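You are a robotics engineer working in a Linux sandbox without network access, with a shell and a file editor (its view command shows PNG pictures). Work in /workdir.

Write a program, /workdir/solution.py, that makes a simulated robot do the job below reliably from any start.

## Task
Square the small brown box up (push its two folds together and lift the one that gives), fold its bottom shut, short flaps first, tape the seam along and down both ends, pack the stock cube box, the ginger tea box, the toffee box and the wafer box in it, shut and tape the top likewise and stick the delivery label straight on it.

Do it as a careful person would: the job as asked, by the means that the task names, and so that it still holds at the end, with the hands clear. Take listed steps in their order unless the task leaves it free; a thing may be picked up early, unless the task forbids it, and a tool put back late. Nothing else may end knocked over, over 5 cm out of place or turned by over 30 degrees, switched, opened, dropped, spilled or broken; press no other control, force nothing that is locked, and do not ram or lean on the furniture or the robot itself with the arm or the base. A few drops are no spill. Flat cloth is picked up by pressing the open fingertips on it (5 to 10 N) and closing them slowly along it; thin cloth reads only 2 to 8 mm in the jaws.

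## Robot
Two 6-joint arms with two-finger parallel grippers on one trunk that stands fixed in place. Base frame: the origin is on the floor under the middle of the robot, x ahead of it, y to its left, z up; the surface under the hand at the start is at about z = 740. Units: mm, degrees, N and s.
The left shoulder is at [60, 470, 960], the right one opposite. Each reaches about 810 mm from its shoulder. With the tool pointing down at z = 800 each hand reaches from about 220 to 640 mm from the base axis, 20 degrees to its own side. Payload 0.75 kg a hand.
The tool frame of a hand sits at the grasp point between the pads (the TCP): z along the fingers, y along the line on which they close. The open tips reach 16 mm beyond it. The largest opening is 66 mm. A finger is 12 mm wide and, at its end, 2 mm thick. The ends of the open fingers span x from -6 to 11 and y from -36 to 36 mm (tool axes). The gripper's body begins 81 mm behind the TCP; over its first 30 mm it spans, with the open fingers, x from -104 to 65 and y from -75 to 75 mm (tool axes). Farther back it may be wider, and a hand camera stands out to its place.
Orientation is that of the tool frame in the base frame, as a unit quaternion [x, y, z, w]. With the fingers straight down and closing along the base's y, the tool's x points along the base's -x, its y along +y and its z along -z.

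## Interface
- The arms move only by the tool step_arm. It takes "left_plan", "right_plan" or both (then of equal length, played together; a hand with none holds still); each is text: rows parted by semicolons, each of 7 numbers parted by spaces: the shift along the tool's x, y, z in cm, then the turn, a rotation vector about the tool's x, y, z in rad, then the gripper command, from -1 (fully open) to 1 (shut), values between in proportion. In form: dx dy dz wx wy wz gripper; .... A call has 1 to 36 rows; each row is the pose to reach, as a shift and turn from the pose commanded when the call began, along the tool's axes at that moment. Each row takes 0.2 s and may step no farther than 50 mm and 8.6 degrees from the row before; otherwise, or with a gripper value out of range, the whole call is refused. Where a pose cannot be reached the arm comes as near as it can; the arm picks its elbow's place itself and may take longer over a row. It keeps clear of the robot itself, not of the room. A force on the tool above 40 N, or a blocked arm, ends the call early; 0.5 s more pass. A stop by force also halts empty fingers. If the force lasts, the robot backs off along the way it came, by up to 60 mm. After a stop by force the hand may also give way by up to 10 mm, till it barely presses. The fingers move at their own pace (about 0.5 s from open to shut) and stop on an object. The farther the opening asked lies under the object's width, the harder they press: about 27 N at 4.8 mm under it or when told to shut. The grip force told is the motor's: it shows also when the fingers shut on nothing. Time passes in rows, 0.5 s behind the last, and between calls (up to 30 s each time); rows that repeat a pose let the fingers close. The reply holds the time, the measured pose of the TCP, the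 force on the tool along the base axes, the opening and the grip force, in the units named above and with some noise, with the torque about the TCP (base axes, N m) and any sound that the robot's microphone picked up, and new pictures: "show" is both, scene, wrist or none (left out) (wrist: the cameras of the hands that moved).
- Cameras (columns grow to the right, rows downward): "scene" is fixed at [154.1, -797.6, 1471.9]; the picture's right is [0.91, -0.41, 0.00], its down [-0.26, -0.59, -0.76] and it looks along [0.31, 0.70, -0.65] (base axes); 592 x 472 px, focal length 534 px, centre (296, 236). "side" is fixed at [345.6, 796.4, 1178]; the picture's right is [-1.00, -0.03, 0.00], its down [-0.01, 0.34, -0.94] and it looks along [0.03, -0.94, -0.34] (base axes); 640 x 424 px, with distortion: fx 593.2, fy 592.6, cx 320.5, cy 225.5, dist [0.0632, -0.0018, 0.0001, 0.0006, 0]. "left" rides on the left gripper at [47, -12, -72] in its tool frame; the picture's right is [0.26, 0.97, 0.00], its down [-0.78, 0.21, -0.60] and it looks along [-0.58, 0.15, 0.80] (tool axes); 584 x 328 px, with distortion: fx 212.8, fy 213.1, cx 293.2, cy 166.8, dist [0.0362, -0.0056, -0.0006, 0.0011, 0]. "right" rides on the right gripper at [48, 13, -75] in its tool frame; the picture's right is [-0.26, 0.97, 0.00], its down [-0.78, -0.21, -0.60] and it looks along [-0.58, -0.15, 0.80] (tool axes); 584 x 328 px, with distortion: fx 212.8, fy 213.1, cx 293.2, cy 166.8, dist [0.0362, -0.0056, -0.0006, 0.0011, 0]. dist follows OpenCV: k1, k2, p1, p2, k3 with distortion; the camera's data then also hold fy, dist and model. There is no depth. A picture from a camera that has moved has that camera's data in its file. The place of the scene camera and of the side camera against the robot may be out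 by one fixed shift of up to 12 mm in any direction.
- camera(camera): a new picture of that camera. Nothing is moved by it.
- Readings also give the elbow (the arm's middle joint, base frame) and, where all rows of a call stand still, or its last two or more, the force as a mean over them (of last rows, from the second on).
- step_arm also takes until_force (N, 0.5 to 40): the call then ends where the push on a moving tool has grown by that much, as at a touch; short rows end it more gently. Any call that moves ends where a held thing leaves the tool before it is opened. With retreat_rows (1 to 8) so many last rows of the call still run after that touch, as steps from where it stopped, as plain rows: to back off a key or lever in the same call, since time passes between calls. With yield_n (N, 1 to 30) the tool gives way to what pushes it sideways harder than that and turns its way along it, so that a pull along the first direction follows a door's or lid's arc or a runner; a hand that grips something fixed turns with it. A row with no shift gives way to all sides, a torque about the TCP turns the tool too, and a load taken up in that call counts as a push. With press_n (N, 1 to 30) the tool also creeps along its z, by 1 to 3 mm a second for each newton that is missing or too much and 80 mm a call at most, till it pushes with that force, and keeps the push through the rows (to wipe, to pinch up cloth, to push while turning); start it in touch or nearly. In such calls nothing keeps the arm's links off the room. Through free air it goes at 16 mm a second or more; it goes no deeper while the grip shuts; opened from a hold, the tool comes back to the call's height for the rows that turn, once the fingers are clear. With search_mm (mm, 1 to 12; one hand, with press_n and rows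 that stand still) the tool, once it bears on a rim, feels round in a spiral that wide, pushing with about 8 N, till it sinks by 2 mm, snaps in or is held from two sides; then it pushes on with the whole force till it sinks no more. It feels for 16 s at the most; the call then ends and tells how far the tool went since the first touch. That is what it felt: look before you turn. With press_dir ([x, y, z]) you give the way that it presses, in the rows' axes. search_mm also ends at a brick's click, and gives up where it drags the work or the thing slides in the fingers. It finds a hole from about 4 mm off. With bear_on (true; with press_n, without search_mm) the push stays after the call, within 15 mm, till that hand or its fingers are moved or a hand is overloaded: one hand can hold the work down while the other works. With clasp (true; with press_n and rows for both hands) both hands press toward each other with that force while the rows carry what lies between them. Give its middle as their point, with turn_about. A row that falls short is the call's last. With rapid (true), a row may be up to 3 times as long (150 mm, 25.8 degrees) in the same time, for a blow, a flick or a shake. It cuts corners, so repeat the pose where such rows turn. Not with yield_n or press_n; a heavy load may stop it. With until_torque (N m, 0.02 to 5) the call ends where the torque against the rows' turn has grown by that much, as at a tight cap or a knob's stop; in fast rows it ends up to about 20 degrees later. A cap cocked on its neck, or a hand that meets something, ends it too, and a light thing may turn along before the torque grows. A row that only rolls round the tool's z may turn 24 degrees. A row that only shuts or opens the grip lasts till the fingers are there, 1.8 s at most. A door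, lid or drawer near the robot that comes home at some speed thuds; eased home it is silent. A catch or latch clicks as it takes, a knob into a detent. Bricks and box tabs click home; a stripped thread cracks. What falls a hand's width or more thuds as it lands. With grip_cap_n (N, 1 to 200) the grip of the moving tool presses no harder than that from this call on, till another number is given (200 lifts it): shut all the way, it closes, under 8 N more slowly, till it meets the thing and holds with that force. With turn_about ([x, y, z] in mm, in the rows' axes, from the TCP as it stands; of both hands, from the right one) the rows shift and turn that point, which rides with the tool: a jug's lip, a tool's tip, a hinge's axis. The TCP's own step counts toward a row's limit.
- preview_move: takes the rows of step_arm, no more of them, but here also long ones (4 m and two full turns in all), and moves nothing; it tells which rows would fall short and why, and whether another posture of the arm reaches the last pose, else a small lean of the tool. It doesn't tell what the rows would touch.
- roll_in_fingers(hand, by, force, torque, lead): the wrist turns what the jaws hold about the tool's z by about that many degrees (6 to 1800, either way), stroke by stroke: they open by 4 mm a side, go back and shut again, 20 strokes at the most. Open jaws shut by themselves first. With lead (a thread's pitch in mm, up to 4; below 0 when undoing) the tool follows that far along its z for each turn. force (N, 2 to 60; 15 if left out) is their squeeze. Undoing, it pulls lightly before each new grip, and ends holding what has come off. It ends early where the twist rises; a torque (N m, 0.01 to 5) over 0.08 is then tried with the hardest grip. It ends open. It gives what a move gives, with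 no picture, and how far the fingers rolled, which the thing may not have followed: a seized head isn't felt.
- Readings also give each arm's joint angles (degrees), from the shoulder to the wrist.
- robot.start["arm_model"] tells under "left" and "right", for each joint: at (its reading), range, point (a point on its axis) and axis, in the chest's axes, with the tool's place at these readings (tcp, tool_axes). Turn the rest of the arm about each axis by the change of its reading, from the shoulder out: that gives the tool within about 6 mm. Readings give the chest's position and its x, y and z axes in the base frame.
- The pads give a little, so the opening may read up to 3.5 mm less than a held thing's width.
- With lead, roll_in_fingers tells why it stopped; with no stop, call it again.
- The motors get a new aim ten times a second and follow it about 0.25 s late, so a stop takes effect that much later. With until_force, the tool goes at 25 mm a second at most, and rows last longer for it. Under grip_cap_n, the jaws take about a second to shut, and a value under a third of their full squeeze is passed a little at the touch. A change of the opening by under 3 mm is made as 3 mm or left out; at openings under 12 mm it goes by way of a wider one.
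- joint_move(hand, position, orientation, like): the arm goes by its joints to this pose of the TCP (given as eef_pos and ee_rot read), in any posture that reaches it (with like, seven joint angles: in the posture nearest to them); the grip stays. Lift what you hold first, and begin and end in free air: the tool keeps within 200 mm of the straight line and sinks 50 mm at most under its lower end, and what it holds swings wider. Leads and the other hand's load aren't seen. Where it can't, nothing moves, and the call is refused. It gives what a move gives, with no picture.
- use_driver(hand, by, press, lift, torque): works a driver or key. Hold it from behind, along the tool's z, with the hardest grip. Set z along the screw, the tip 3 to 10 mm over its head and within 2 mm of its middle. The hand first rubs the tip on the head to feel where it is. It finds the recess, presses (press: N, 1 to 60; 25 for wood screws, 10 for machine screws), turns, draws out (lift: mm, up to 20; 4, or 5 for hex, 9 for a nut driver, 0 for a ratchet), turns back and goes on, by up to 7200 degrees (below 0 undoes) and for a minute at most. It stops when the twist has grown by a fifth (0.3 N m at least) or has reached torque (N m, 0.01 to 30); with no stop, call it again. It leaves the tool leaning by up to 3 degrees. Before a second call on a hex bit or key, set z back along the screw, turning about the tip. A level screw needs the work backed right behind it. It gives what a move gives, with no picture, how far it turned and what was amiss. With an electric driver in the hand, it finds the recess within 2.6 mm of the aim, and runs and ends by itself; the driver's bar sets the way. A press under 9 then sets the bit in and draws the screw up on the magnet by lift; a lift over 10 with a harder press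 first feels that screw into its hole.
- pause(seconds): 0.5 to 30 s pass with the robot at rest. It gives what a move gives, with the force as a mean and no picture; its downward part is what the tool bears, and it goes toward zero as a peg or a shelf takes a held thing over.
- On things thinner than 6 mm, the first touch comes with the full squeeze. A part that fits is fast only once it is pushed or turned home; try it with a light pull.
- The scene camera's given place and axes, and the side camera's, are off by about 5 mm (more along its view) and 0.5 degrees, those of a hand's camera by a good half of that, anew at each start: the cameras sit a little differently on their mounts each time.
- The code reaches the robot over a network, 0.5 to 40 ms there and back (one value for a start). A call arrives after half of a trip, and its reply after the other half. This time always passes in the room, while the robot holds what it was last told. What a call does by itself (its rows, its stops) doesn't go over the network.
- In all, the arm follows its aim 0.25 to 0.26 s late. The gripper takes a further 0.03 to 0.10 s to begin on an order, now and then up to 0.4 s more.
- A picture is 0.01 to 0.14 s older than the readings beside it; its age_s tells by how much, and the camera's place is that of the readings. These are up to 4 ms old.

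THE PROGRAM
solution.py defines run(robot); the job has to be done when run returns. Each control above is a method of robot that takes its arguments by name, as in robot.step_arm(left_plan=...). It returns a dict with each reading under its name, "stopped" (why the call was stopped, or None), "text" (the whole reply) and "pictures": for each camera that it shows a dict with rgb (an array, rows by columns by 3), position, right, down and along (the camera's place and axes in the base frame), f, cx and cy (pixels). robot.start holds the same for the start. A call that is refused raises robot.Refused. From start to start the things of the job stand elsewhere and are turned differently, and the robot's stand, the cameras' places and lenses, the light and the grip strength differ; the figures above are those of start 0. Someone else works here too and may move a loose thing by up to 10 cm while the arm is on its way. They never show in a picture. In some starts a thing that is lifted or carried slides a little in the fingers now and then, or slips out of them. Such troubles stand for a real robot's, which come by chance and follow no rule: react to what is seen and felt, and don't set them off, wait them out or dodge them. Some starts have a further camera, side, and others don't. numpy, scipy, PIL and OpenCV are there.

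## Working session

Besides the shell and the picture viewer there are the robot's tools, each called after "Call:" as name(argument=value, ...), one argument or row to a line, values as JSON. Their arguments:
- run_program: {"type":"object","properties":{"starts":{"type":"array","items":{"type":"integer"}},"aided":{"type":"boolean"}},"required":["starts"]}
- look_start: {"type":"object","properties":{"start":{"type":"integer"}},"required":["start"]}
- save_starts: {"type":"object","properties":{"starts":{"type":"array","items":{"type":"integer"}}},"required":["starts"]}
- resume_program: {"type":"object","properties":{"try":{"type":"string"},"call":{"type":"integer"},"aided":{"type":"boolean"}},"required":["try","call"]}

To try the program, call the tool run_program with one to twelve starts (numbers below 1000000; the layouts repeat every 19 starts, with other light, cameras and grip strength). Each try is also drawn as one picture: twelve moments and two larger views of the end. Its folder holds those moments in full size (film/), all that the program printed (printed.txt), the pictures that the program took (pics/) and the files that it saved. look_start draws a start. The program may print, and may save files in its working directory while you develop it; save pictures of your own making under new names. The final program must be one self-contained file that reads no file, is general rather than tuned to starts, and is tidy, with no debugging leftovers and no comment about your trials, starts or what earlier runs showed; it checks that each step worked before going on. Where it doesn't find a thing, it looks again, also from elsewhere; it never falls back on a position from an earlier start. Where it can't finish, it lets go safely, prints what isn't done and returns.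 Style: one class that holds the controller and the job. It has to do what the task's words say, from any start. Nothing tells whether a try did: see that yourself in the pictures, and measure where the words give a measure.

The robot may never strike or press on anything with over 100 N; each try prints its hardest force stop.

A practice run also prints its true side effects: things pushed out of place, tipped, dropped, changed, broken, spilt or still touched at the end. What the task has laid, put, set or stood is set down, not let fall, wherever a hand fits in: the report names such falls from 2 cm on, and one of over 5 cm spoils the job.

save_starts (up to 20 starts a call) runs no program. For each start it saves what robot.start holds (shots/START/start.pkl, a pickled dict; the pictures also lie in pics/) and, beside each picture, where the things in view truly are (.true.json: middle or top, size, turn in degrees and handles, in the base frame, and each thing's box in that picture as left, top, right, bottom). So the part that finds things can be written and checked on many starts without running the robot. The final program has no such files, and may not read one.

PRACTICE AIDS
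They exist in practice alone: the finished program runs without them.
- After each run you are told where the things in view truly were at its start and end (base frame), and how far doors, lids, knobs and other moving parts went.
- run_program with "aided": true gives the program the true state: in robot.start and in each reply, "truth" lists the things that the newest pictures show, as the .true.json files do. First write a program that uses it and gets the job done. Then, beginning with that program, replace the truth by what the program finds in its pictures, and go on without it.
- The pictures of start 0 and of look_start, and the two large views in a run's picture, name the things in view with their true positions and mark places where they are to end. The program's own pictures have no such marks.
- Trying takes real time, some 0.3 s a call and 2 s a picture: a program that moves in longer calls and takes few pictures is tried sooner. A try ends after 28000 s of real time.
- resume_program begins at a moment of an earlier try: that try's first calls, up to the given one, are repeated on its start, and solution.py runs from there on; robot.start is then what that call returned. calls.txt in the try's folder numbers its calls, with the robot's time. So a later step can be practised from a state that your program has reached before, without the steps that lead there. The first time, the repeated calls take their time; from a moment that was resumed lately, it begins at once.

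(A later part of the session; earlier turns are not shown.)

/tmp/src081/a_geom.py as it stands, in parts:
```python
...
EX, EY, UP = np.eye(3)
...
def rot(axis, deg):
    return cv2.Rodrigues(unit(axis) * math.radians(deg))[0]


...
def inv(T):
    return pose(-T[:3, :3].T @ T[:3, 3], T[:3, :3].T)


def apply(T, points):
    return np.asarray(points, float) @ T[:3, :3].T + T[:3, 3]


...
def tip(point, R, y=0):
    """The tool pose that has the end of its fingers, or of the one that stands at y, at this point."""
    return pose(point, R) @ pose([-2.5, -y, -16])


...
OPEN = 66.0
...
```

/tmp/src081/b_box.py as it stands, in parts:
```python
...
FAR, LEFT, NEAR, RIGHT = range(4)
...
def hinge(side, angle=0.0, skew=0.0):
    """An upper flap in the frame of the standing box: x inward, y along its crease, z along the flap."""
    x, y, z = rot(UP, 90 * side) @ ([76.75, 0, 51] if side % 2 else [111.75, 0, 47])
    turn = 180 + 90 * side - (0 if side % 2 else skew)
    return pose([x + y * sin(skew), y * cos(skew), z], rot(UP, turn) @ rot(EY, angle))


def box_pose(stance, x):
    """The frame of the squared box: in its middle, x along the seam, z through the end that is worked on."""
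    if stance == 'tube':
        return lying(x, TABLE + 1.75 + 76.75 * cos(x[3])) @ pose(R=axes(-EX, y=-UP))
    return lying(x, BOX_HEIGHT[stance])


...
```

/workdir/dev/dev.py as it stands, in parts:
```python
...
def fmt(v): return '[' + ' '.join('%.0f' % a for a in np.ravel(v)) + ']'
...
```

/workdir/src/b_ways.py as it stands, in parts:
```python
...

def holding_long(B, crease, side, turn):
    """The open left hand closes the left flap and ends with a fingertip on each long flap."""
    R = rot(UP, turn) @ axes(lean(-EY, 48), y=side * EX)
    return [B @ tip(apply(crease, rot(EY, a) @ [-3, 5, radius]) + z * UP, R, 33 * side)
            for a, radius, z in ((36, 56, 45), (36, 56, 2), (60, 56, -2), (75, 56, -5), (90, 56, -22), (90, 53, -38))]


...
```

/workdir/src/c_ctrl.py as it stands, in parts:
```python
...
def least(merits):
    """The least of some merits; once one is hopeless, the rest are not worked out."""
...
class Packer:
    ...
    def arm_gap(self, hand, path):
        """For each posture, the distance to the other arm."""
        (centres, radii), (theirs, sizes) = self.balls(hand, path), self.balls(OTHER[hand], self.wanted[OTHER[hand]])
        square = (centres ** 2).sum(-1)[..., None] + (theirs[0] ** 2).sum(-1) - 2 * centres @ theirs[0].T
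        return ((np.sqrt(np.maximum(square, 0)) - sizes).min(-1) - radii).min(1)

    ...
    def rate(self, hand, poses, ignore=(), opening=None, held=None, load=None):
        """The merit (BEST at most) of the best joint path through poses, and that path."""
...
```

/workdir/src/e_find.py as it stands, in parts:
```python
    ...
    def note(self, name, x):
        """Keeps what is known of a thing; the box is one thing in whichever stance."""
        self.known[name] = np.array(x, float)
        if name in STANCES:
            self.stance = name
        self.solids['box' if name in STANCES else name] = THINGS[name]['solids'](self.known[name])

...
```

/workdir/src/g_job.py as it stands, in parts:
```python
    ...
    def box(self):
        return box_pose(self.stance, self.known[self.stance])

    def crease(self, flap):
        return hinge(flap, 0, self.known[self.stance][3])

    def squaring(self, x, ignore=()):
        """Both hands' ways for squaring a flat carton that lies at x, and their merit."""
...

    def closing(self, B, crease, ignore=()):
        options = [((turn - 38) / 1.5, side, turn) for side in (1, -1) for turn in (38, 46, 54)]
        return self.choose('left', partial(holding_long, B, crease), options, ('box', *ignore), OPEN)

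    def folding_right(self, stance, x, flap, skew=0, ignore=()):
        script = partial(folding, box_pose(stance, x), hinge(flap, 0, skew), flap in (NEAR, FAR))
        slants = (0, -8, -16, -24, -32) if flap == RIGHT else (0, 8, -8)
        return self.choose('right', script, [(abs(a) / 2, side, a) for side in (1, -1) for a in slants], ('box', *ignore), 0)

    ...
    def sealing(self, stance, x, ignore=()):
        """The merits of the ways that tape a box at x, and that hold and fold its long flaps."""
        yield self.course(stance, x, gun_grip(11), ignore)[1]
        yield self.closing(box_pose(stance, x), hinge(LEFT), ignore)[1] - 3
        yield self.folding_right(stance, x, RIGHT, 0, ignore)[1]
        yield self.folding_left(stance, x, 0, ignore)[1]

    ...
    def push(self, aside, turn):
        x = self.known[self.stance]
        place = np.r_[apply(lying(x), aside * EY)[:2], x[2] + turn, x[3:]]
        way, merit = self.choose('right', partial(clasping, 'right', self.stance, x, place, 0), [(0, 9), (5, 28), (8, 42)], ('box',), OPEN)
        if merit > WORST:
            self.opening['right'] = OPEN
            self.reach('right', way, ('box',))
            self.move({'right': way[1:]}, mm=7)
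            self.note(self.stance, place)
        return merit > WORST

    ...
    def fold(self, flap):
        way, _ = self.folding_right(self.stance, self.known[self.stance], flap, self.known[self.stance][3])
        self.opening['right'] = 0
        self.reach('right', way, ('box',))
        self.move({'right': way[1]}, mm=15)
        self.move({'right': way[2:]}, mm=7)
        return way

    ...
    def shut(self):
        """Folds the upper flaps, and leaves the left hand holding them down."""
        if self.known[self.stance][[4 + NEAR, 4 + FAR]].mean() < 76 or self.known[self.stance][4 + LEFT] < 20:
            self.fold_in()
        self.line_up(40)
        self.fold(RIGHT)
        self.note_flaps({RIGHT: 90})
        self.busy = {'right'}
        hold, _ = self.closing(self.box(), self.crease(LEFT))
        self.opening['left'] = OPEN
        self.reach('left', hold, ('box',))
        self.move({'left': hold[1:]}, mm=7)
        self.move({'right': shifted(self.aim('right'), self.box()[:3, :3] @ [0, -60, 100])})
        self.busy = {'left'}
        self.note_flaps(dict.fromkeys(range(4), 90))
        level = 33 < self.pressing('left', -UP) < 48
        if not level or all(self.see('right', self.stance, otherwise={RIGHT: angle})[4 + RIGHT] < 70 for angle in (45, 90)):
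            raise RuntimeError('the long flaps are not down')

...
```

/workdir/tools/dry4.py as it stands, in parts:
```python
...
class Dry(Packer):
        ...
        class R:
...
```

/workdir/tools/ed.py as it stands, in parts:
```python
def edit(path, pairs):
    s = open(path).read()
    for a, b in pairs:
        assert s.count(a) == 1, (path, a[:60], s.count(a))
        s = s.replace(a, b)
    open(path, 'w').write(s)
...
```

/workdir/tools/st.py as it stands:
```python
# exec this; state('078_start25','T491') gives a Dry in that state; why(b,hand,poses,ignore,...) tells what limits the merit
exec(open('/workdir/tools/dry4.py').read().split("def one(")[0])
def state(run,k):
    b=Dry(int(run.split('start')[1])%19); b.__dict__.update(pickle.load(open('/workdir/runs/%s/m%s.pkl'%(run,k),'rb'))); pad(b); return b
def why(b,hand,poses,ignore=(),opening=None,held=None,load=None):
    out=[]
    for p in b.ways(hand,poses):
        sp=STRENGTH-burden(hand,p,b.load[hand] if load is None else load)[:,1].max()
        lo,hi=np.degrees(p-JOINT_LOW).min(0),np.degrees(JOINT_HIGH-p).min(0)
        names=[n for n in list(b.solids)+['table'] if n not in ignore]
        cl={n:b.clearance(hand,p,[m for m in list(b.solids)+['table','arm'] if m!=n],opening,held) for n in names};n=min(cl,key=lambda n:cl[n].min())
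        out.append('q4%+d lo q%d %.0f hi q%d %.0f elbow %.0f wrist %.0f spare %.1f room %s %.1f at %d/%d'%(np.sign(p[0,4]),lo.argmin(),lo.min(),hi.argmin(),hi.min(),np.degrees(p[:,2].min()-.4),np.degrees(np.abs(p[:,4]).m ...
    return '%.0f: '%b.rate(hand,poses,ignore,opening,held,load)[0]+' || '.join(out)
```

```bash
cd /workdir && python3 - <<'EOF'
exec(open('/workdir/tools/st.py').read())
b=state('081_start60','T215');rng=np.random.default_rng(0);R=[];st='inverted'
for k in range(70):
    x=np.r_[355+rng.uniform(-35,35),-130+rng.uniform(-20,40),-33+rng.uniform(-16,8),rng.uniform(0,3),85,43,85,5.];b.note(st,x);b.wanted['right']=np.radians([20,0,120,0,60,rng.uniform(-90,90)])
    ms=least(b.sealing(st,x))
    if ms<3:continue
    way,m=b.folding_right(st,x,RIGHT,x[3]);p=b.rate('right',way,('box',),0)[1];b.wanted['right']=p[-1];b.opening['right']=0;b.opening['left']=OPEN
    hold,_=b.closing(b.box(),b.crease(LEFT));pp=b.rate('left',hold,('box',),OPEN)[1];g=b.arm_gap('left',pp)
    R.append((g.min(),fmt(x[:4]),'m%d'%ms,fmt(10*(inv(b.box())@way[-1])[:3,0]),fmt(g[::3])))
for r in sorted(R)[:14]+sorted(R)[14::6]:print('%.0f'%r[0],*r[1:])
EOF
cat /tmp/dry.txt | cut -c1-260
```

```text
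-2 [389 -99 -39 3] m3 [8 -1 5] [5 12 8]
-2 [349 -101 -34 3] m16 [8 -1 5] [5 12 8]
-2 [364 -94 -38 3] m3 [8 -1 5] [5 12 8]
-2 [348 -98 -38 3] m8 [8 -1 5] [5 12 8]
-1 [370 -122 -37 2] m17 [8 -1 5] [6 11 9]
-1 [373 -120 -36 2] m16 [8 -1 5] [6 11 9]
-1 [347 -124 -37 3] m13 [-8 1 -5] [9 1 8]
-1 [380 -135 -46 2] m6 [8 -1 5] [7 11 9]
-0 [348 -138 -47 2] m5 [8 -1 5] [8 10 9]
1 [332 -98 -36 1] m13 [8 -1 5] [10 10 9]
3 [378 -118 -29 3] m4 [9 -1 4] [16 12 9]
3 [382 -103 -36 1] m15 [-8 1 -5] [15 4 12]
4 [384 -142 -47 0] m5 [-8 1 -5] [16 5 12]
5 [361 -117 -30 2] m15 [9 -1 4] [20 11 12]
7 [360 -131 -35 1] m16 [9 -1 4] [20 10 13]
9 [386 -138 -37 0] m15 [9 -1 4] [19 10 15]
12 [377 -150 -28 0] m4 [-9 1 -4] [19 18 17]
16 [347 -146 -38 1] m13 [10 -1 3] [21 19 20]
18 [361 -143 -27 2] m11 [-10 1 -3] [22 27 22]
22 [342 -139 -33 1] m15 [-10 1 -3] [23 30 25]
0 t1148 n371 p72 cpu25 | bench [355 -130 -34]; drag 130 [-28 28]->[466 -245 -54]; tof->[463 40]; slide-turn_over
1 t1066 n339 p67 cpu19 | bench [355 -130 -34]; slide-turn_over
```

```bash
cd /workdir && cat > /tmp/e1.py <<'EOF'
exec(open('/workdir/tools/ed.py').read())
edit('/workdir/src/g_job.py', [("""    def crease(self, flap):
        return hinge(flap, 0, self.known[self.stance][3])

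""", ""), ("def closing(self, B, crease, ignore=()):", "def closing(self, B, ignore=()):"), ("partial(holding_long, B, crease)", "partial(holding_long, B)"),
("self.closing(box_pose(stance, x), hinge(LEFT), ignore)", "self.closing(box_pose(stance, x), ignore)"), ("self.closing(self.box(), self.crease(LEFT))", "self.closing(self.box())"),
("""        way, _ = self.folding_right(self.stance, self.known[self.stance], flap, self.known[self.stance][3])
""", """        x = self.known[self.stance]
        way, _ = self.folding_right(self.stance, x, flap, 0 if flap == RIGHT else x[3])
""")])
edit('/workdir/src/b_ways.py', [("def holding_long(B, crease, side, turn):", "def holding_long(B, side, turn):"), ("tip(apply(crease, rot(EY, a) @ [-3, 5, radius])", "tip(apply(hinge(LEFT), rot(EY, a) @ [-3, 5, radius])")])
EOF
python3 /tmp/e1.py; sleep 240; cat /tmp/dry.txt | cut -c1-260; python3 tools/dry4.py 3 | cut -c1-200; ./mk2.sh exp/j2.py
```

```text
0 t1148 n371 p72 cpu25 | bench [355 -130 -34]; drag 130 [-28 28]->[466 -245 -54]; tof->[463 40]; slide-turn_over
1 t1066 n339 p67 cpu19 | bench [355 -130 -34]; slide-turn_over
2 t1142 n381 p75 cpu25 | bench [355 -130 -34]; drag -130 [0 100]->[368 -175 -107]; gin->[265 80]; l sto[-12 9 1]; sto->[400 160]; r waf[610 -97 -121 0 12 28 -1]; slide-turn_over
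3 t1104 n352 p69 cpu27 | bench [355 -130 -34]; fill [355 -220 0]; slide-turn_over; l sto[12 -9 -1]
4 t1109 n354 p69 cpu29 | bench [345 -130 -37]; fill [370 -205 0]; slide-turn_over
5 t1148 n366 p71 cpu27 | bench [355 -130 -34]; fill [355 -220 0]; sto->[490 240]; slide-turn_over
6 t1167 n385 p74 cpu29 | bench [355 -130 -37]; drag 130 [100 0]->[374 -252 -92]; sto->[445 160]; tof->[490 280]; slide-turn_over
7 t1105 n363 p71 cpu23 | bench [355 -130 -34]; sto->[355 120]; slide-turn_over
8 t1162 n384 p75 cpu25 | bench [355 -130 -34]; l tof[0 9 1]; tof->[490 280]; sto->[400 120]; slide-turn_over; slide-peel
9 t1097 n349 p69 cpu21 | bench [355 -130 -34]; sto->[288 80]; slide-turn_over
10 t1073 n336 p67 cpu25 | bench [355 -130 -34]; fill [370 -220 0]; slide-turn_over
11 t1155 n373 p73 cpu46 | bench [355 -130 -34]; fill [355 -175 -6]; drag 130 [49 -49]->[391 -209 -91]; gin->[490 320]; r tap[376 -496 12 0 0 0 180]; slide-turn_over
12 t1064 n336 p67 cpu21 | bench [355 -130 -34]; fill [370 -220 0]; sto->[265 80]; slide-turn_over
13 t1121 n368 p72 cpu27 | bench [355 -130 -34]; drag -130 [-71 71]->[347 -242 -95]; tof->[490 0]; sto->[400 120]; slide-turn_over
14 t1068 n343 p68 cpu46 | fill [355 -220 -6]; take_gun:1948 r m-1(e19 c28); l tof[24 9 -1]
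15 t1139 n370 p72 cpu28 | bench [355 -130 -34]; fill [370 -220 0]; drag -130 [70 0]->[338 -267 -85]; sto->[265 80]; tof->[490 120]; slide-turn_over
3 t1087 n349 p69 cpu29 | bench [355 -130 -34]; fill [355 -220 0]; slide-turn_over; l sto[12 -9 -1]
The label lies 0 mm and 0 degrees off its place.
```

Call:
run_program(
  starts=[76,78,80,82,84,85,87,88,89,90,91,92],
  aided=true,
)

```text
start 76: the program ran to its end; ended at 1382 s after 502 calls; force stops 0; side effects: none; picture: runs/084_start76/film.png
truly, at the start (base frame, mm): small brown box middle [446.0, -216.0, 742.0], turned -52.0 degrees; stock cube box middle [340.0, 80.0, 755.0], turned -7.0 degrees; small brown box inside top [411.0, -243.0, 818.0], turned -52.0 degrees; ginger tea box middle [362.0, 188.0, 760.0], turned -79.0 degrees; toffee box middle [470.0, 8.0, 756.0], turned 137.0 degrees; wafer box middle [443.0, 196.0, 759.0], turned -95.0 degrees; delivery label middle [559.0, 233.0, 815.0], turned -60.0 degrees; small brown box left bottom flap middle [357.0, -240.0, 748.0], turned to 0.0 degrees (shut 90.0, open 0.0); small brown box front bottom flap middle [376.0, -270.0, 742.0], turned to 0.0 degrees (shut 90.0, open 0.0); small brown box left wall middle [425.0, -188.0, 748.0], turned to 2.0 degrees (shut 90.0, open 0.0); small brown box back bottom flap middle [468.0, -389.0, 751.0], turned to 0.0 degrees (shut 90.0, open 0.0); small brown box left top flap middle [492.0, -136.0, 748.0], turned to 0.0 degrees (shut 90.0, open 0.0); small brown box back wall middle [538.0, -334.0, 751.0], turned to 178.0 degrees (shut 90.0, open 0.0); small brown box front top flap middle [516.0, -161.0, 742.0], turned to 0.0 degrees (shut 90.0, open 0.0); small brown box right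 bottom flap middle [492.0, -414.0, 744.0], turned to -0.0 degrees (shut 90.0, open 0.0); label feeder middle [582.0, 246.0, 777.0], turned -60.0 degrees
truly, at the end (base frame, mm): small brown box middle [409.0, -46.0, 792.0], turned -36.0 degrees; stock cube box middle [342.0, -46.0, 762.0], turned 144.0 degrees; small brown box inside top [364.0, -108.0, 748.0], turned -36.0 degrees; ginger tea box middle [380.0, -177.0, 767.0], turned 149.0 degrees; toffee box middle [297.0, -112.0, 763.0], turned 144.0 degrees; wafer box middle [426.0, -110.0, 766.0], turned -34.0 degrees; delivery label middle [358.0, -108.0, 845.0], turned -126.0 degrees; small brown box back top flap middle [341.0, -140.0, 843.0], turned to 90.3 degrees (shut 90.0, open 0.0); red tape gun middle [496.0, -572.0, 769.0], turned 15.0 degrees; small brown box right top flap middle [423.0, -152.0, 839.0], turned to 90.0 degrees (shut 90.0, open 0.0); small brown box back wall middle [318.0, -170.0, 792.0], turned to 90.1 degrees (shut 90.0, open 0.0); small brown box right wall middle [454.0, -174.0, 792.0], turned to 89.9 degrees (shut 90.0, open 0.0)
truly, parts that move: small brown box left bottom flap turns from 90 (shut) to 0 (open) degrees: 0 at the start, 0 to 126.9 on the way, 89.7 at the end; small brown box front bottom flap turns from 90 (shut) to 0 (open) degrees: 0 at the start, -1.2 to 90.3 on the way, 90 at the end; small brown box left wall turns from 90 (shut) to 0 (open) degrees: 2 at the start, 2 to 90 on the way, 89.9 at the end; small brown box back bottom flap turns from 90 (shut) to 0 (open) degrees: 0 at the start, -10.4 to 90.3 on the way, 90 at the end; small brown box left top flap turns from 90 (shut) to 0 (open) degrees: 0 at the start, 0 to 126 on the way, 90 at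 the end; small brown box back wall turns from 90 (shut) to 0 (open) degrees: 178 at the start, 90 to 178 on the way, 90.1 at the end; small brown box front top flap turns from 90 (shut) to 0 (open) degrees: 0 at the start, -21.6 to 90.3 on the way, 90.3 at the end; small brown box right bottom flap turns from 90 (shut) to 0 (open) degrees: -0 at the start, -0 to 126.1 on the way, 89.7 at the end
The label lies 7 mm and 0 degrees off its place.
The box is packed, taped and labelled.

start 78: the program ran to its end; ended at 1673 s after 667 calls; force stops 1, the hardest at 40 N; side effects: order label is still touched; picture: runs/084_start78/film.png
truly, at the start (base frame, mm): small brown box middle [386.0, -202.0, 742.0], turned -112.0 degrees; stock cube box middle [398.0, -22.0, 755.0], turned -160.0 degrees; small brown box inside top [344.0, -186.0, 818.0], turned -112.0 degrees; ginger tea box middle [384.0, 144.0, 760.0], turned -175.0 degrees; toffee box middle [347.0, 271.0, 756.0], turned 96.0 degrees; wafer box middle [610.0, -57.0, 759.0], turned -71.0 degrees; delivery label middle [572.0, 95.0, 815.0], turned -84.0 degrees; small brown box left wall middle [399.0, -170.0, 748.0], turned to 2.0 degrees (shut 90.0, open 0.0); small brown box left top flap middle [478.0, -201.0, 748.0], turned to 0.0 degrees (shut 90.0, open 0.0); small brown box front top flap middle [468.0, -235.0, 742.0], turned to 0.0 degrees (shut 90.0, open 0.0); small brown box left bottom flap middle [320.0, -138.0, 748.0], turned to 0.0 degrees (shut 90.0, open 0.0); small brown box front bottom flap middle [303.0, -169.0, 742.0], turned to 0.0 degrees (shut 90.0, open 0.0); small brown box back wall middle [330.0, -341.0, 751.0], turned to 178.0 degrees (shut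 90.0, open 0.0); small brown box back top flap middle [412.0, -374.0, 751.0], turned to 0.0 degrees (shut 90.0, open 0.0); small brown box back bottom flap middle [247.0, -308.0, 751.0], turned to 0.0 degrees (shut 90.0, open 0.0); label feeder middle [598.0, 97.0, 777.0], turned -84.0 degrees
truly, at the end (base frame, mm): small brown box middle [418.0, 442.0, 971.0], turned -95.0 degrees; stock cube box middle [359.0, 482.0, 891.0], turned -94.0 degrees; small brown box inside top [354.0, 413.0, 917.0], turned -95.0 degrees; ginger tea box middle [354.0, 418.0, 936.0], turned 85.0 degrees; toffee box middle [307.0, 477.0, 881.0], turned 86.0 degrees; wafer box middle [301.0, 399.0, 933.0], turned 84.0 degrees; delivery label middle [313.0, 430.0, 1045.0], turned -180.0 degrees; small brown box right top flap middle [327.0, 400.0, 1031.0], turned to 89.7 degrees (shut 90.0, open 0.0); small brown box back top flap middle [294.0, 461.0, 986.0], turned to 89.8 degrees (shut 90.0, open 0.0); small brown box front top flap middle [369.0, 467.0, 1004.0], turned to 90.0 degrees (shut 90.0, open 0.0); small brown box right wall middle [335.0, 343.0, 1014.0], turned to 89.5 degrees (shut 90.0, open 0.0); small brown box back wall middle [269.0, 431.0, 936.0], turned to 90.5 degrees (shut 90.0, open 0.0); small brown box left top flap middle [338.0, 524.0, 952.0], turned to 89.7 degrees (shut 90.0, open 0.0); small brown box right bottom flap middle [349.0, 349.0, 955.0], turned to 89.7 degrees (shut 90.0, open 0.0); small brown box back bottom flap middle [318.0, 406.0, 904.0], turned to 89.8 degrees (shut 90.0, open 0.0); small brown box front bottom flap middle [393.0, 412.0, 921.0], turned to 89.8 degrees (shut 90.0, open 0.0)
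truly, parts that move: small brown box left wall turns from 90 (shut) to 0 (open) degrees: 2 at the start, 2 to 95.3 on the way, 89.5 at the end; small brown box left top flap turns from 90 (shut) to 0 (open) degrees: 0 at the start, 0 to 117.4 on the way, 89.7 at the end; small brown box front top flap turns from 90 (shut) to 0 (open) degrees: 0 at the start, -18.6 to 90.3 on the way, 90 at the end; small brown box left bottom flap turns from 90 (shut) to 0 (open) degrees: 0 at the start, 0 to 120.4 on the way, 89.7 at the end; small brown box front bottom flap turns from 90 (shut) to 0 (open) degrees: 0 at the start, -1.5 to 90.3 on the way, 89.8 at the end; small brown box back wall turns from 90 (shut) to 0 (open) degrees: 178 at the start, 84.7 to 178 on the way, 90.5 at the end; small brown box back top flap turns from 90 (shut) to 0 (open) degrees: 0 at the start, -24 to 90.3 on the way, 89.8 at the end; small brown box back bottom flap turns from 90 (shut) to 0 (open) degrees: 0 at the start, -10.6 to 90.3 on the way, 89.8 at the end
Could not square the box: a move was stopped in row 4 (left hand): the held thing left the tool; the commanded pose is now the measured one.
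Could not square the box: the left hand cannot get at its work.
Could not square the box: a move was stopped in row 12 (left hand): the force on the tool passed its limit at 40 N (the readings are from after the stop); the commanded pose is now the measured one.
Could not stick the label on: the box is not to be seen.
Could not stick the label on: the box is not to be seen.
Could not stick the label on: the box is not to be seen.
Could not stick the label on: the box is not to be seen.
Could not stick the label on: the box is not to be seen.
Not done: stick the label on, clear the hands.

start 80: the program ran to its end; ended at 1484 s after 572 calls; force stops 0; side effects: none; picture: runs/084_start80/film.png
truly, at the start (base frame, mm): small brown box middle [401.0, -155.0, 742.0], turned -88.0 degrees; stock cube box middle [257.0, 144.0, 755.0], turned -22.0 degrees; small brown box inside top [356.0, -157.0, 818.0], turned -88.0 degrees; ginger tea box middle [259.0, 260.0, 760.0], turned 14.0 degrees; toffee box middle [431.0, 61.0, 756.0], turned 32.0 degrees; wafer box middle [412.0, 203.0, 759.0], turned -18.0 degrees; delivery label middle [546.0, 126.0, 815.0], turned -71.0 degrees; small brown box left wall middle [399.0, -120.0, 748.0], turned to 2.0 degrees (shut 90.0, open 0.0); small brown box front bottom flap middle [312.0, -159.0, 742.0], turned to 0.0 degrees (shut 90.0, open 0.0); small brown box left bottom flap middle [314.0, -124.0, 748.0], turned to 0.0 degrees (shut 90.0, open 0.0); small brown box back wall middle [407.0, -305.0, 751.0], turned to 178.0 degrees (shut 90.0, open 0.0); small brown box back bottom flap middle [318.0, -309.0, 751.0], turned to 0.0 degrees (shut 90.0, open 0.0); small brown box left top flap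 middle [484.0, -117.0, 748.0], turned to 0.0 degrees (shut 90.0, open 0.0); small brown box front top flap middle [490.0, -152.0, 742.0], turned to 0.0 degrees (shut 90.0, open 0.0); small brown box back top flap middle [496.0, -302.0, 751.0], turned to 0.0 degrees (shut 90.0, open 0.0); red tape gun middle [416.0, -492.0, 769.0], turned 0.0 degrees
truly, at the end (base frame, mm): small brown box middle [393.0, -58.0, 792.0], turned -38.0 degrees; stock cube box middle [335.0, -57.0, 762.0], turned -38.0 degrees; small brown box inside top [346.0, -119.0, 748.0], turned -38.0 degrees; ginger tea box middle [417.0, -117.0, 767.0], turned -35.0 degrees; toffee box middle [284.0, -121.0, 763.0], turned 143.0 degrees; wafer box middle [366.0, -185.0, 766.0], turned 141.0 degrees; delivery label middle [346.0, -115.0, 845.0], turned -130.0 degrees; red tape gun middle [416.0, -496.0, 769.0], turned -1.0 degrees; small brown box back top flap middle [323.0, -150.0, 843.0], turned to 90.2 degrees (shut 90.0, open 0.0); small brown box back wall middle [300.0, -181.0, 792.0], turned to 90.3 degrees (shut 90.0, open 0.0); small brown box front top flap middle [370.0, -89.0, 843.0], turned to 90.2 degrees (shut 90.0, open 0.0)
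truly, parts that move: small brown box left wall turns from 90 (shut) to 0 (open) degrees: 2 at the start, 2 to 89.9 on the way, 89.7 at the end; small brown box front bottom flap turns from 90 (shut) to 0 (open) degrees: 0 at the start, -1.1 to 90.3 on the way, 90 at the end; small brown box left bottom flap turns from 90 (shut) to 0 (open) degrees: 0 at the start, 0 to 124.5 on the way, 89.7 at the end; small brown box back wall turns from 90 (shut) to 0 (open) degrees: 178 at the start, 90.1 to 178 on the way, 90.3 at the end; small brown box back bottom flap turns from 90 (shut) to 0 (open) degrees: 0 at the start, -10.2 to 90.3 on the way, 90 at the end; small brown box left top flap turns from 90 (shut) to 0 (open) degrees: 0 at the start, 0 to 116.9 on the way, 89.9 at the end; small brown box front top flap turns from 90 (shut) to 0 (open) degrees: 0 at the start, -22 to 90.3 on the way, 90.2 at the end; small brown box back top flap turns from 90 (shut) to 0 (open) degrees: 0 at the start, -25.2 to 90.3 on the way, 90.2 at the end
Could not pack 4 of the goods: a move was stopped in row 6 (right hand): the held thing left the tool; the commanded pose is now the measured one.
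Could not pack 4 of the goods: the fingers missed the wafer box.
The label lies 3 mm and 2 degrees off its place.
The box is packed, taped and labelled.

start 82: the program ran to its end; ended at 1468 s after 537 calls; force stops 0; side effects: none; picture: runs/084_start82/film.png
truly, at the start (base frame, mm): small brown box middle [356.0, -196.0, 742.0], turned -115.0 degrees; stock cube box middle [252.0, 14.0, 755.0], turned 0.0 degrees; small brown box inside top [316.0, -177.0, 818.0], turned -115.0 degrees; ginger tea box middle [346.0, 242.0, 760.0], turned 15.0 degrees; toffee box middle [355.0, -10.0, 756.0], turned -8.0 degrees; wafer box middle [325.0, 135.0, 759.0], turned 126.0 degrees; delivery label middle [493.0, 44.0, 815.0], turned -73.0 degrees; label feeder middle [518.0, 51.0, 777.0], turned -73.0 degrees; small brown box back wall middle [293.0, -332.0, 751.0], turned to 178.0 degrees (shut 90.0, open 0.0); small brown box left wall middle [371.0, -164.0, 748.0], turned to 2.0 degrees (shut 90.0, open 0.0); small brown box back top flap middle [374.0, -370.0, 751.0], turned to 0.0 degrees (shut 90.0, open 0.0); small brown box front top flap middle [437.0, -234.0, 742.0], turned to 0.0 degrees (shut 90.0, open 0.0); small brown box left top flap middle [448.0, -200.0, 748.0], turned to 0.0 degrees (shut 90.0, open 0.0); small brown box back bottom flap middle [213.0, -295.0, 751.0], turned to 0.0 degrees (shut 90.0, open 0.0); small brown box front bottom flap middle [276.0, -159.0, 742.0], turned to 0.0 degrees (shut 90.0, open 0.0); small brown box left bottom flap middle [294.0, -128.0, 748.0], turned to 0.0 degrees (shut 90.0, open 0.0)
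truly, at the end (base frame, mm): small brown box middle [369.0, -54.0, 792.0], turned -30.0 degrees; stock cube box middle [310.0, -59.0, 762.0], turned 149.0 degrees; small brown box inside top [330.0, -120.0, 748.0], turned -30.0 degrees; ginger tea box middle [402.0, -105.0, 767.0], turned -31.0 degrees; toffee box middle [271.0, -131.0, 763.0], turned 149.0 degrees; wafer box middle [358.0, -178.0, 766.0], turned -31.0 degrees; delivery label middle [329.0, -116.0, 845.0], turned -120.0 degrees; red tape gun middle [394.0, -578.0, 769.0], turned 26.0 degrees; small brown box back top flap middle [312.0, -154.0, 843.0], turned to 90.3 degrees (shut 90.0, open 0.0); small brown box back wall middle [293.0, -187.0, 792.0], turned to 90.4 degrees (shut 90.0, open 0.0); small brown box right wall middle [427.0, -176.0, 792.0], turned to 89.6 degrees (shut 90.0, open 0.0); small brown box front top flap middle [350.0, -87.0, 843.0], turned to 90.3 degrees (shut 90.0, open 0.0); small brown box left top flap middle [267.0, -83.0, 839.0], turned to 89.9 degrees (shut 90.0, open 0.0)
truly, parts that move: small brown box back wall turns from 90 (shut) to 0 (open) degrees: 178 at the start, 89.6 to 178 on the way, 90.4 at the end; small brown box left wall turns from 90 (shut) to 0 (open) degrees: 2 at the start, 2 to 90.4 on the way, 89.6 at the end; small brown box back top flap turns from 90 (shut) to 0 (open) degrees: 0 at the start, -25.6 to 90.3 on the way, 90.3 at the end; small brown box front top flap turns from 90 (shut) to 0 (open) degrees: 0 at the start, -20.1 to 90.3 on the way, 90.3 at the end; small brown box left top flap turns from 90 (shut) to 0 (open) degrees: 0 at the start, 0 to 119.6 on the way, 89.9 at the end; small brown box back bottom flap turns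 from 90 (shut) to 0 (open) degrees: 0 at the start, -9.2 to 90.3 on the way, 90 at the end; small brown box front bottom flap turns from 90 (shut) to 0 (open) degrees: 0 at the start, -1.4 to 90.3 on the way, 90 at the end; small brown box left bottom flap turns from 90 (shut) to 0 (open) degrees: 0 at the start, 0 to 120.5 on the way, 89.7 at the end
The label lies 3 mm and 1 degrees off its place.
The box is packed, taped and labelled.

start 84: the program ran to its end; ended at 753 s after 295 calls; force stops 0; side effects: none; picture: runs/084_start84/film.png
truly, at the start (base frame, mm): small brown box middle [414.0, -150.0, 742.0], turned -74.0 degrees; stock cube box middle [296.0, 34.0, 755.0], turned 15.0 degrees; small brown box inside top [371.0, -163.0, 818.0], turned -74.0 degrees; ginger tea box middle [241.0, 159.0, 760.0], turned -3.0 degrees; toffee box middle [415.0, 35.0, 756.0], turned -84.0 degrees; wafer box middle [404.0, 218.0, 759.0], turned 154.0 degrees; delivery label middle [540.0, 58.0, 815.0], turned -55.0 degrees; small brown box left bottom flap middle [322.0, -140.0, 748.0], turned to 0.0 degrees (shut 90.0, open 0.0); label feeder middle [561.0, 73.0, 777.0], turned -55.0 degrees; small brown box front bottom flap middle [328.0, -175.0, 742.0], turned to 0.0 degrees (shut 90.0, open 0.0); small brown box left wall middle [404.0, -116.0, 748.0], turned to 2.0 degrees (shut 90.0, open 0.0); small brown box back bottom flap middle [371.0, -319.0, 751.0], turned to 0.0 degrees (shut 90.0, open 0.0); small brown box left top flap middle [485.0, -93.0, 748.0], turned to 0.0 degrees (shut 90.0, open 0.0); small brown box back wall middle [456.0, -294.0, 751.0], turned to 178.0 degrees (shut 90.0, open 0.0); small brown box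 front top flap middle [499.0, -125.0, 742.0], turned to 0.0 degrees (shut 90.0, open 0.0); small brown box right bottom flap middle [384.0, -352.0, 744.0], turned to -0.0 degrees (shut 90.0, open 0.0)
truly, at the end (base frame, mm): small brown box middle [398.0, -179.0, 793.0], turned -4.0 degrees; stock cube box middle [493.0, 279.0, 755.0], turned 60.0 degrees; small brown box inside top [393.0, -256.0, 748.0], turned -4.0 degrees; ginger tea box middle [241.0, 159.0, 760.0], turned -3.0 degrees; toffee box middle [398.0, 120.0, 756.0], turned -29.0 degrees; wafer box middle [404.0, 218.0, 759.0], turned 154.0 degrees; delivery label middle [540.0, 58.0, 815.0], turned -55.0 degrees; small brown box back top flap middle [389.0, -336.0, 881.0], turned to -3.7 degrees (shut 90.0, open 0.0); small brown box left top flap middle [282.0, -249.0, 878.0], turned to -0.0 degrees (shut 90.0, open 0.0); small brown box back wall middle [389.0, -333.0, 792.0], turned to 90.4 degrees (shut 90.0, open 0.0); small brown box right top flap middle [505.0, -263.0, 878.0], turned to -0.0 degrees (shut 90.0, open 0.0); small brown box front top flap middle [398.0, -183.0, 882.0], turned to 5.5 degrees (shut 90.0, open 0.0); small brown box left wall middle [282.0, -249.0, 793.0], turned to 89.6 degrees (shut 90.0, open 0.0); red tape gun middle [436.0, -518.0, 769.0], turned -2.0 degrees; small brown box back bottom flap middle [392.0, -294.0, 742.0], turned to 90.1 degrees (shut 90.0, open 0.0); small brown box left bottom flap middle [320.0, -251.0, 746.0], turned to 89.8 degrees (shut 90.0, open 0.0)
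truly, parts that move: small brown box left bottom flap turns from 90 (shut) to 0 (open) degrees: 0 at the start, 0 to 119 on the way, 89.8 at the end; small brown box front bottom flap turns from 90 (shut) to 0 (open) degrees: 0 at the start, -1.4 to 89.8 on the way, 89.7 at the end; small brown box left wall turns from 90 (shut) to 0 (open) degrees: 2 at the start, 2 to 92.6 on the way, 89.6 at the end; small brown box back bottom flap turns from 90 (shut) to 0 (open) degrees: 0 at the start, -10.6 to 90.3 on the way, 90.1 at the end; small brown box left top flap turns from 90 (shut) to 0 (open) degrees: 0 at the start, 0 to 0 on the way, -0 at the end; small brown box back wall turns from 90 (shut) to 0 (open) degrees: 178 at the start, 87.4 to 178 on the way, 90.4 at the end; small brown box front top flap turns from 90 (shut) to 0 (open) degrees: 0 at the start, 0 to 5.5 on the way, 5.5 at the end; small brown box right bottom flap turns from 90 (shut) to 0 (open) degrees: -0 at the start, -0 to 120.3 on the way, 89.8 at the end
Could not pack 1 of the goods: the box is not to be seen.
Could not pack 1 of the goods: the box is not to be seen.
Could not pack 1 of the goods: the box is not to be seen.
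Could not pack 1 of the goods: the box is not to be seen.
Could not pack 1 of the goods: the box is not to be seen.
Not done: pack 1 of the goods, pack 2 of the goods, pack 3 of the goods, pack 4 of the goods, shut and tape the top, stick the label on, clear the hands.

start 85: the program ran to its end; ended at 1082 s after 455 calls; force stops 0; side effects: order toffee on the floor; order toffee was dropped, not set down; picture: runs/084_start85/film.png
truly, at the start (base frame, mm): small brown box middle [405.0, -105.0, 742.0], turned -84.0 degrees; stock cube box middle [408.0, 68.0, 755.0], turned 171.0 degrees; small brown box inside top [360.0, -110.0, 818.0], turned -84.0 degrees; ginger tea box middle [328.0, 271.0, 760.0], turned 85.0 degrees; toffee box middle [442.0, 170.0, 756.0], turned 96.0 degrees; wafer box middle [589.0, 260.0, 759.0], turned -172.0 degrees; delivery label middle [610.0, 132.0, 815.0], turned -111.0 degrees; small brown box left bottom flap middle [316.0, -79.0, 748.0], turned to 0.0 degrees (shut 90.0, open 0.0); small brown box front bottom flap middle [316.0, -114.0, 742.0], turned to 0.0 degrees (shut 90.0, open 0.0); small brown box left wall middle [401.0, -70.0, 748.0], turned to 2.0 degrees (shut 90.0, open 0.0); small brown box back bottom flap middle [332.0, -264.0, 751.0], turned to 0.0 degrees (shut 90.0, open 0.0); small brown box back wall middle [420.0, -254.0, 751.0], turned to 178.0 degrees (shut 90.0, open 0.0); small brown box right bottom flap middle [339.0, -298.0, 744.0], turned to -0.0 degrees (shut 90.0, open 0.0); small brown box left top flap middle [485.0, -61.0, 748.0], turned to 0.0 degrees (shut 90.0, open 0.0); small brown box front top flap middle [493.0, -96.0, 742.0], turned to 0.0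 degrees (shut 90.0, open 0.0); small brown box right wall middle [424.0, -289.0, 744.0], turned to 2.0 degrees (shut 90.0, open 0.0)
truly, at the end (base frame, mm): small brown box middle [376.0, -160.0, 792.0], turned -3.0 degrees; stock cube box middle [323.0, -192.0, 762.0], turned -3.0 degrees; small brown box inside top [373.0, -237.0, 748.0], turned -3.0 degrees; ginger tea box middle [428.0, -200.0, 767.0], turned 179.0 degrees; toffee box middle [671.0, 464.0, 16.0], turned -146.0 degrees; wafer box middle [589.0, 260.0, 759.0], turned -172.0 degrees; delivery label middle [610.0, 132.0, 815.0], turned -111.0 degrees; small brown box front top flap middle [376.0, -148.0, 879.0], turned to -17.9 degrees (shut 90.0, open 0.0); small brown box left top flap middle [261.0, -232.0, 877.0], turned to -0.0 degrees (shut 90.0, open 0.0); small brown box left wall middle [261.0, -232.0, 792.0], turned to 89.9 degrees (shut 90.0, open 0.0); small brown box left bottom flap middle [299.0, -234.0, 746.0], turned to 89.9 degrees (shut 90.0, open 0.0); small brown box front bottom flap middle [374.0, -198.0, 742.0], turned to 90.2 degrees (shut 90.0, open 0.0); small brown box right top flap middle [485.0, -242.0, 877.0], turned to -0.6 degrees (shut 90.0, open 0.0); small brown box back top flap middle [369.0, -330.0, 878.0], turned to -24.5 degrees (shut 90.0, open 0.0); small brown box back wall middle [369.0, -314.0, 792.0], turned to 90.1 degrees (shut 90.0, open 0.0); small brown box right wall middle [484.0, -242.0, 792.0], turned to 89.9 degrees (shut 90.0, open 0.0)
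truly, parts that move: small brown box left bottom flap turns from 90 (shut) to 0 (open) degrees: 0 at the start, 0 to 126.8 on the way, 89.9 at the end; small brown box front bottom flap turns from 90 (shut) to 0 (open) degrees: 0 at the start, -1.5 to 90.3 on the way, 90.2 at the end; small brown box left wall turns from 90 (shut) to 0 (open) degrees: 2 at the start, 2 to 90.5 on the way, 89.9 at the end; small brown box back bottom flap turns from 90 (shut) to 0 (open) degrees: 0 at the start, -10 to 90.3 on the way, 90.2 at the end; small brown box back wall turns from 90 (shut) to 0 (open) degrees: 178 at the start, 89.5 to 178 on the way, 90.1 at the end; small brown box right bottom flap turns from 90 (shut) to 0 (open) degrees: -0 at the start, -0 to 122.2 on the way, 89.9 at the end; small brown box left top flap turns from 90 (shut) to 0 (open) degrees: 0 at the start, 0 to 0 on the way, -0 at the end; small brown box front top flap turns from 90 (shut) to 0 (open) degrees: 0 at the start, -17.9 to 1.5 on the way, -17.9 at the end
Could not pack 2 of the goods: a move was stopped in row 5 (right hand): the held thing left the tool; the commanded pose is now the measured one.
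Could not pack 3 of the goods: a move was stopped in row 8 (right hand): the held thing left the tool; the commanded pose is now the measured one.
Could not find what has fallen: the toffee box is not to be seen.
Could not find what has fallen: the toffee box is not to be seen.
Could not pack 3 of the goods: the toffee box is not to be seen.
Could not find what has fallen: the toffee box is not to be seen.
Could not find what has fallen: the toffee box is not to be seen.
Could not pack 3 of the goods: the toffee box is not to be seen.
Could not find what has fallen: the toffee box is not to be seen.
Could not find what has fallen: the toffee box is not to be seen.
Could not pack 3 of the goods: the toffee box is not to be seen.
Could not find what has fallen: the toffee box is not to be seen.
Could not find what has fallen: the toffee box is not to be seen.
Could not pack 3 of the goods: the toffee box is not to be seen.
Could not find what has fallen: the toffee box is not to be seen.
Could not find what has fallen: the toffee box is not to be seen.
Not done: pack 3 of the goods, pack 4 of the goods, shut and tape the top, stick the label on, clear the hands.

start 87: the program ran to its end; ended at 1531 s after 547 calls; force stops 0; side effects: none; picture: runs/084_start87/film.png
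truly, at the start (base frame, mm): small brown box middle [399.0, -94.0, 742.0], turned -107.0 degrees; stock cube box middle [231.0, 85.0, 755.0], turned 1.0 degrees; small brown box inside top [356.0, -81.0, 818.0], turned -107.0 degrees; ginger tea box middle [359.0, 99.0, 760.0], turned 164.0 degrees; toffee box middle [330.0, 294.0, 756.0], turned -62.0 degrees; wafer box middle [295.0, 193.0, 759.0], turned -5.0 degrees; delivery label middle [482.0, 155.0, 815.0], turned -61.0 degrees; small brown box front bottom flap middle [314.0, -68.0, 742.0], turned to 0.0 degrees (shut 90.0, open 0.0); small brown box left bottom flap middle [328.0, -36.0, 748.0], turned to 0.0 degrees (shut 90.0, open 0.0); small brown box back bottom flap middle [270.0, -211.0, 751.0], turned to 0.0 degrees (shut 90.0, open 0.0); small brown box left wall middle [409.0, -61.0, 748.0], turned to 2.0 degrees (shut 90.0, open 0.0); small brown box back wall middle [355.0, -237.0, 751.0], turned to 178.0 degrees (shut 90.0, open 0.0); label feeder middle [505.0, 167.0, 777.0], turned -61.0 degrees; small brown box right bottom flap middle [263.0, -246.0, 744.0], turned to -0.0 degrees (shut 90.0, open 0.0); small brown box right wall middle [344.0, -271.0, 744.0], turned to 2.0 degrees (shut 90.0, open 0.0); small brown box front top flap middle [484.0, -121.0, 742.0], turned to 0.0 degrees (shut 90.0, open 0.0)
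truly, at the end (base frame, mm): small brown box middle [396.0, -49.0, 792.0], turned -33.0 degrees; stock cube box middle [337.0, -53.0, 762.0], turned 146.0 degrees; small brown box inside top [354.0, -113.0, 748.0], turned -33.0 degrees; ginger tea box middle [427.0, -104.0, 767.0], turned 145.0 degrees; toffee box middle [294.0, -120.0, 763.0], turned -33.0 degrees; wafer box middle [381.0, -175.0, 766.0], turned -32.0 degrees; delivery label middle [359.0, -109.0, 845.0], turned -125.0 degrees; red tape gun middle [387.0, -500.0, 769.0], turned 1.0 degrees; small brown box back top flap middle [334.0, -146.0, 843.0], turned to 90.2 degrees (shut 90.0, open 0.0); small brown box back wall middle [313.0, -178.0, 792.0], turned to 90.3 degrees (shut 90.0, open 0.0); small brown box right top flap middle [416.0, -153.0, 839.0], turned to 89.9 degrees (shut 90.0, open 0.0); small brown box right wall middle [448.0, -174.0, 792.0], turned to 89.7 degrees (shut 90.0, open 0.0)
truly, parts that move: small brown box front bottom flap turns from 90 (shut) to 0 (open) degrees: 0 at the start, -1.5 to 90.3 on the way, 90 at the end; small brown box left bottom flap turns from 90 (shut) to 0 (open) degrees: 0 at the start, 0 to 125 on the way, 89.7 at the end; small brown box back bottom flap turns from 90 (shut) to 0 (open) degrees: 0 at the start, -10.8 to 90.3 on the way, 90 at the end; small brown box left wall turns from 90 (shut) to 0 (open) degrees: 2 at the start, 2 to 93.3 on the way, 89.7 at the end; small brown box back wall turns from 90 (shut) to 0 (open) degrees: 178 at the start, 86.7 to 178 on the way, 90.3 at the end; small brown box right bottom flap turns from 90 (shut) to 0 (open) degrees: -0 at the start, -0 to 124.2 on the way, 89.7 at the end; small brown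 box right wall turns from 90 (shut) to 0 (open) degrees: 2 at the start, 2 to 93.3 on the way, 89.7 at the end; small brown box front top flap turns from 90 (shut) to 0 (open) degrees: 0 at the start, -20.9 to 90.3 on the way, 90.3 at the end
The label lies 1 mm and 2 degrees off its place.
The box is packed, taped and labelled.

start 88: the program ran to its end; ended at 1308 s after 466 calls; force stops 0; side effects: none; picture: runs/084_start88/film.png
truly, at the start (base frame, mm): small brown box middle [375.0, -162.0, 742.0], turned -86.0 degrees; stock cube box middle [292.0, -3.0, 755.0], turned 175.0 degrees; small brown box inside top [331.0, -165.0, 818.0], turned -86.0 degrees; ginger tea box middle [338.0, 165.0, 760.0], turned -4.0 degrees; toffee box middle [424.0, 55.0, 756.0], turned 36.0 degrees; wafer box middle [282.0, 277.0, 759.0], turned 164.0 degrees; delivery label middle [543.0, 120.0, 815.0], turned -65.0 degrees; small brown box back wall middle [386.0, -311.0, 751.0], turned to 178.0 degrees (shut 90.0, open 0.0); small brown box back bottom flap middle [297.0, -317.0, 751.0], turned to 0.0 degrees (shut 90.0, open 0.0); small brown box left wall middle [373.0, -127.0, 748.0], turned to 2.0 degrees (shut 90.0, open 0.0); small brown box front bottom flap middle [286.0, -168.0, 742.0], turned to 0.0 degrees (shut 90.0, open 0.0); small brown box left bottom flap middle [288.0, -133.0, 748.0], turned to 0.0 degrees (shut 90.0, open 0.0); small brown box back top flap middle [474.0, -305.0, 751.0], turned to 0.0 degrees (shut 90.0, open 0.0); small brown box front top flap middle [464.0, -155.0, 742.0], turned to 0.0 degrees (shut 90.0, open 0.0); small brown box left top flap middle [457.0, -121.0, 748.0], turned to 0.0 degrees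 (shut 90.0, open 0.0); label feeder middle [566.0, 131.0, 777.0], turned -65.0 degrees
truly, at the end (base frame, mm): small brown box middle [393.0, -58.0, 792.0], turned -34.0 degrees; stock cube box middle [327.0, -58.0, 762.0], turned -37.0 degrees; small brown box inside top [349.0, -122.0, 748.0], turned -34.0 degrees; ginger tea box middle [417.0, -114.0, 767.0], turned -38.0 degrees; toffee box middle [284.0, -128.0, 763.0], turned 147.0 degrees; wafer box middle [368.0, -181.0, 766.0], turned 145.0 degrees; delivery label middle [347.0, -121.0, 845.0], turned -127.0 degrees; red tape gun middle [397.0, -521.0, 769.0], turned 8.0 degrees; small brown box back top flap middle [328.0, -154.0, 843.0], turned to 90.3 degrees (shut 90.0, open 0.0); small brown box back wall middle [306.0, -185.0, 792.0], turned to 90.2 degrees (shut 90.0, open 0.0); small brown box right top flap middle [410.0, -164.0, 839.0], turned to 90.0 degrees (shut 90.0, open 0.0); small brown box right wall middle [441.0, -185.0, 792.0], turned to 89.8 degrees (shut 90.0, open 0.0); small brown box front top flap middle [371.0, -90.0, 843.0], turned to 90.3 degrees (shut 90.0, open 0.0)
truly, parts that move: small brown box back wall turns from 90 (shut) to 0 (open) degrees: 178 at the start, 90.2 to 178 on the way, 90.2 at the end; small brown box back bottom flap turns from 90 (shut) to 0 (open) degrees: 0 at the start, -10.8 to 90.3 on the way, 90 at the end; small brown box left wall turns from 90 (shut) to 0 (open) degrees: 2 at the start, 2 to 89.8 on the way, 89.8 at the end; small brown box front bottom flap turns from 90 (shut) to 0 (open) degrees: 0 at the start, -1.5 to 90.3 on the way, 90 at the end; small brown box left bottom flap turns from 90 (shut) to 0 (open) degrees: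 0 at the start, 0 to 124.6 on the way, 89.7 at the end; small brown box back top flap turns from 90 (shut) to 0 (open) degrees: 0 at the start, -25.6 to 90.3 on the way, 90.3 at the end; small brown box front top flap turns from 90 (shut) to 0 (open) degrees: 0 at the start, -21.2 to 90.3 on the way, 90.3 at the end; small brown box left top flap turns from 90 (shut) to 0 (open) degrees: 0 at the start, 0 to 119.9 on the way, 90 at the end
The label lies 4 mm and 3 degrees off its place.
The box is packed, taped and labelled.

start 89: the program ran to its end; ended at 1486 s after 533 calls; force stops 0; side effects: none; picture: runs/084_start89/film.png
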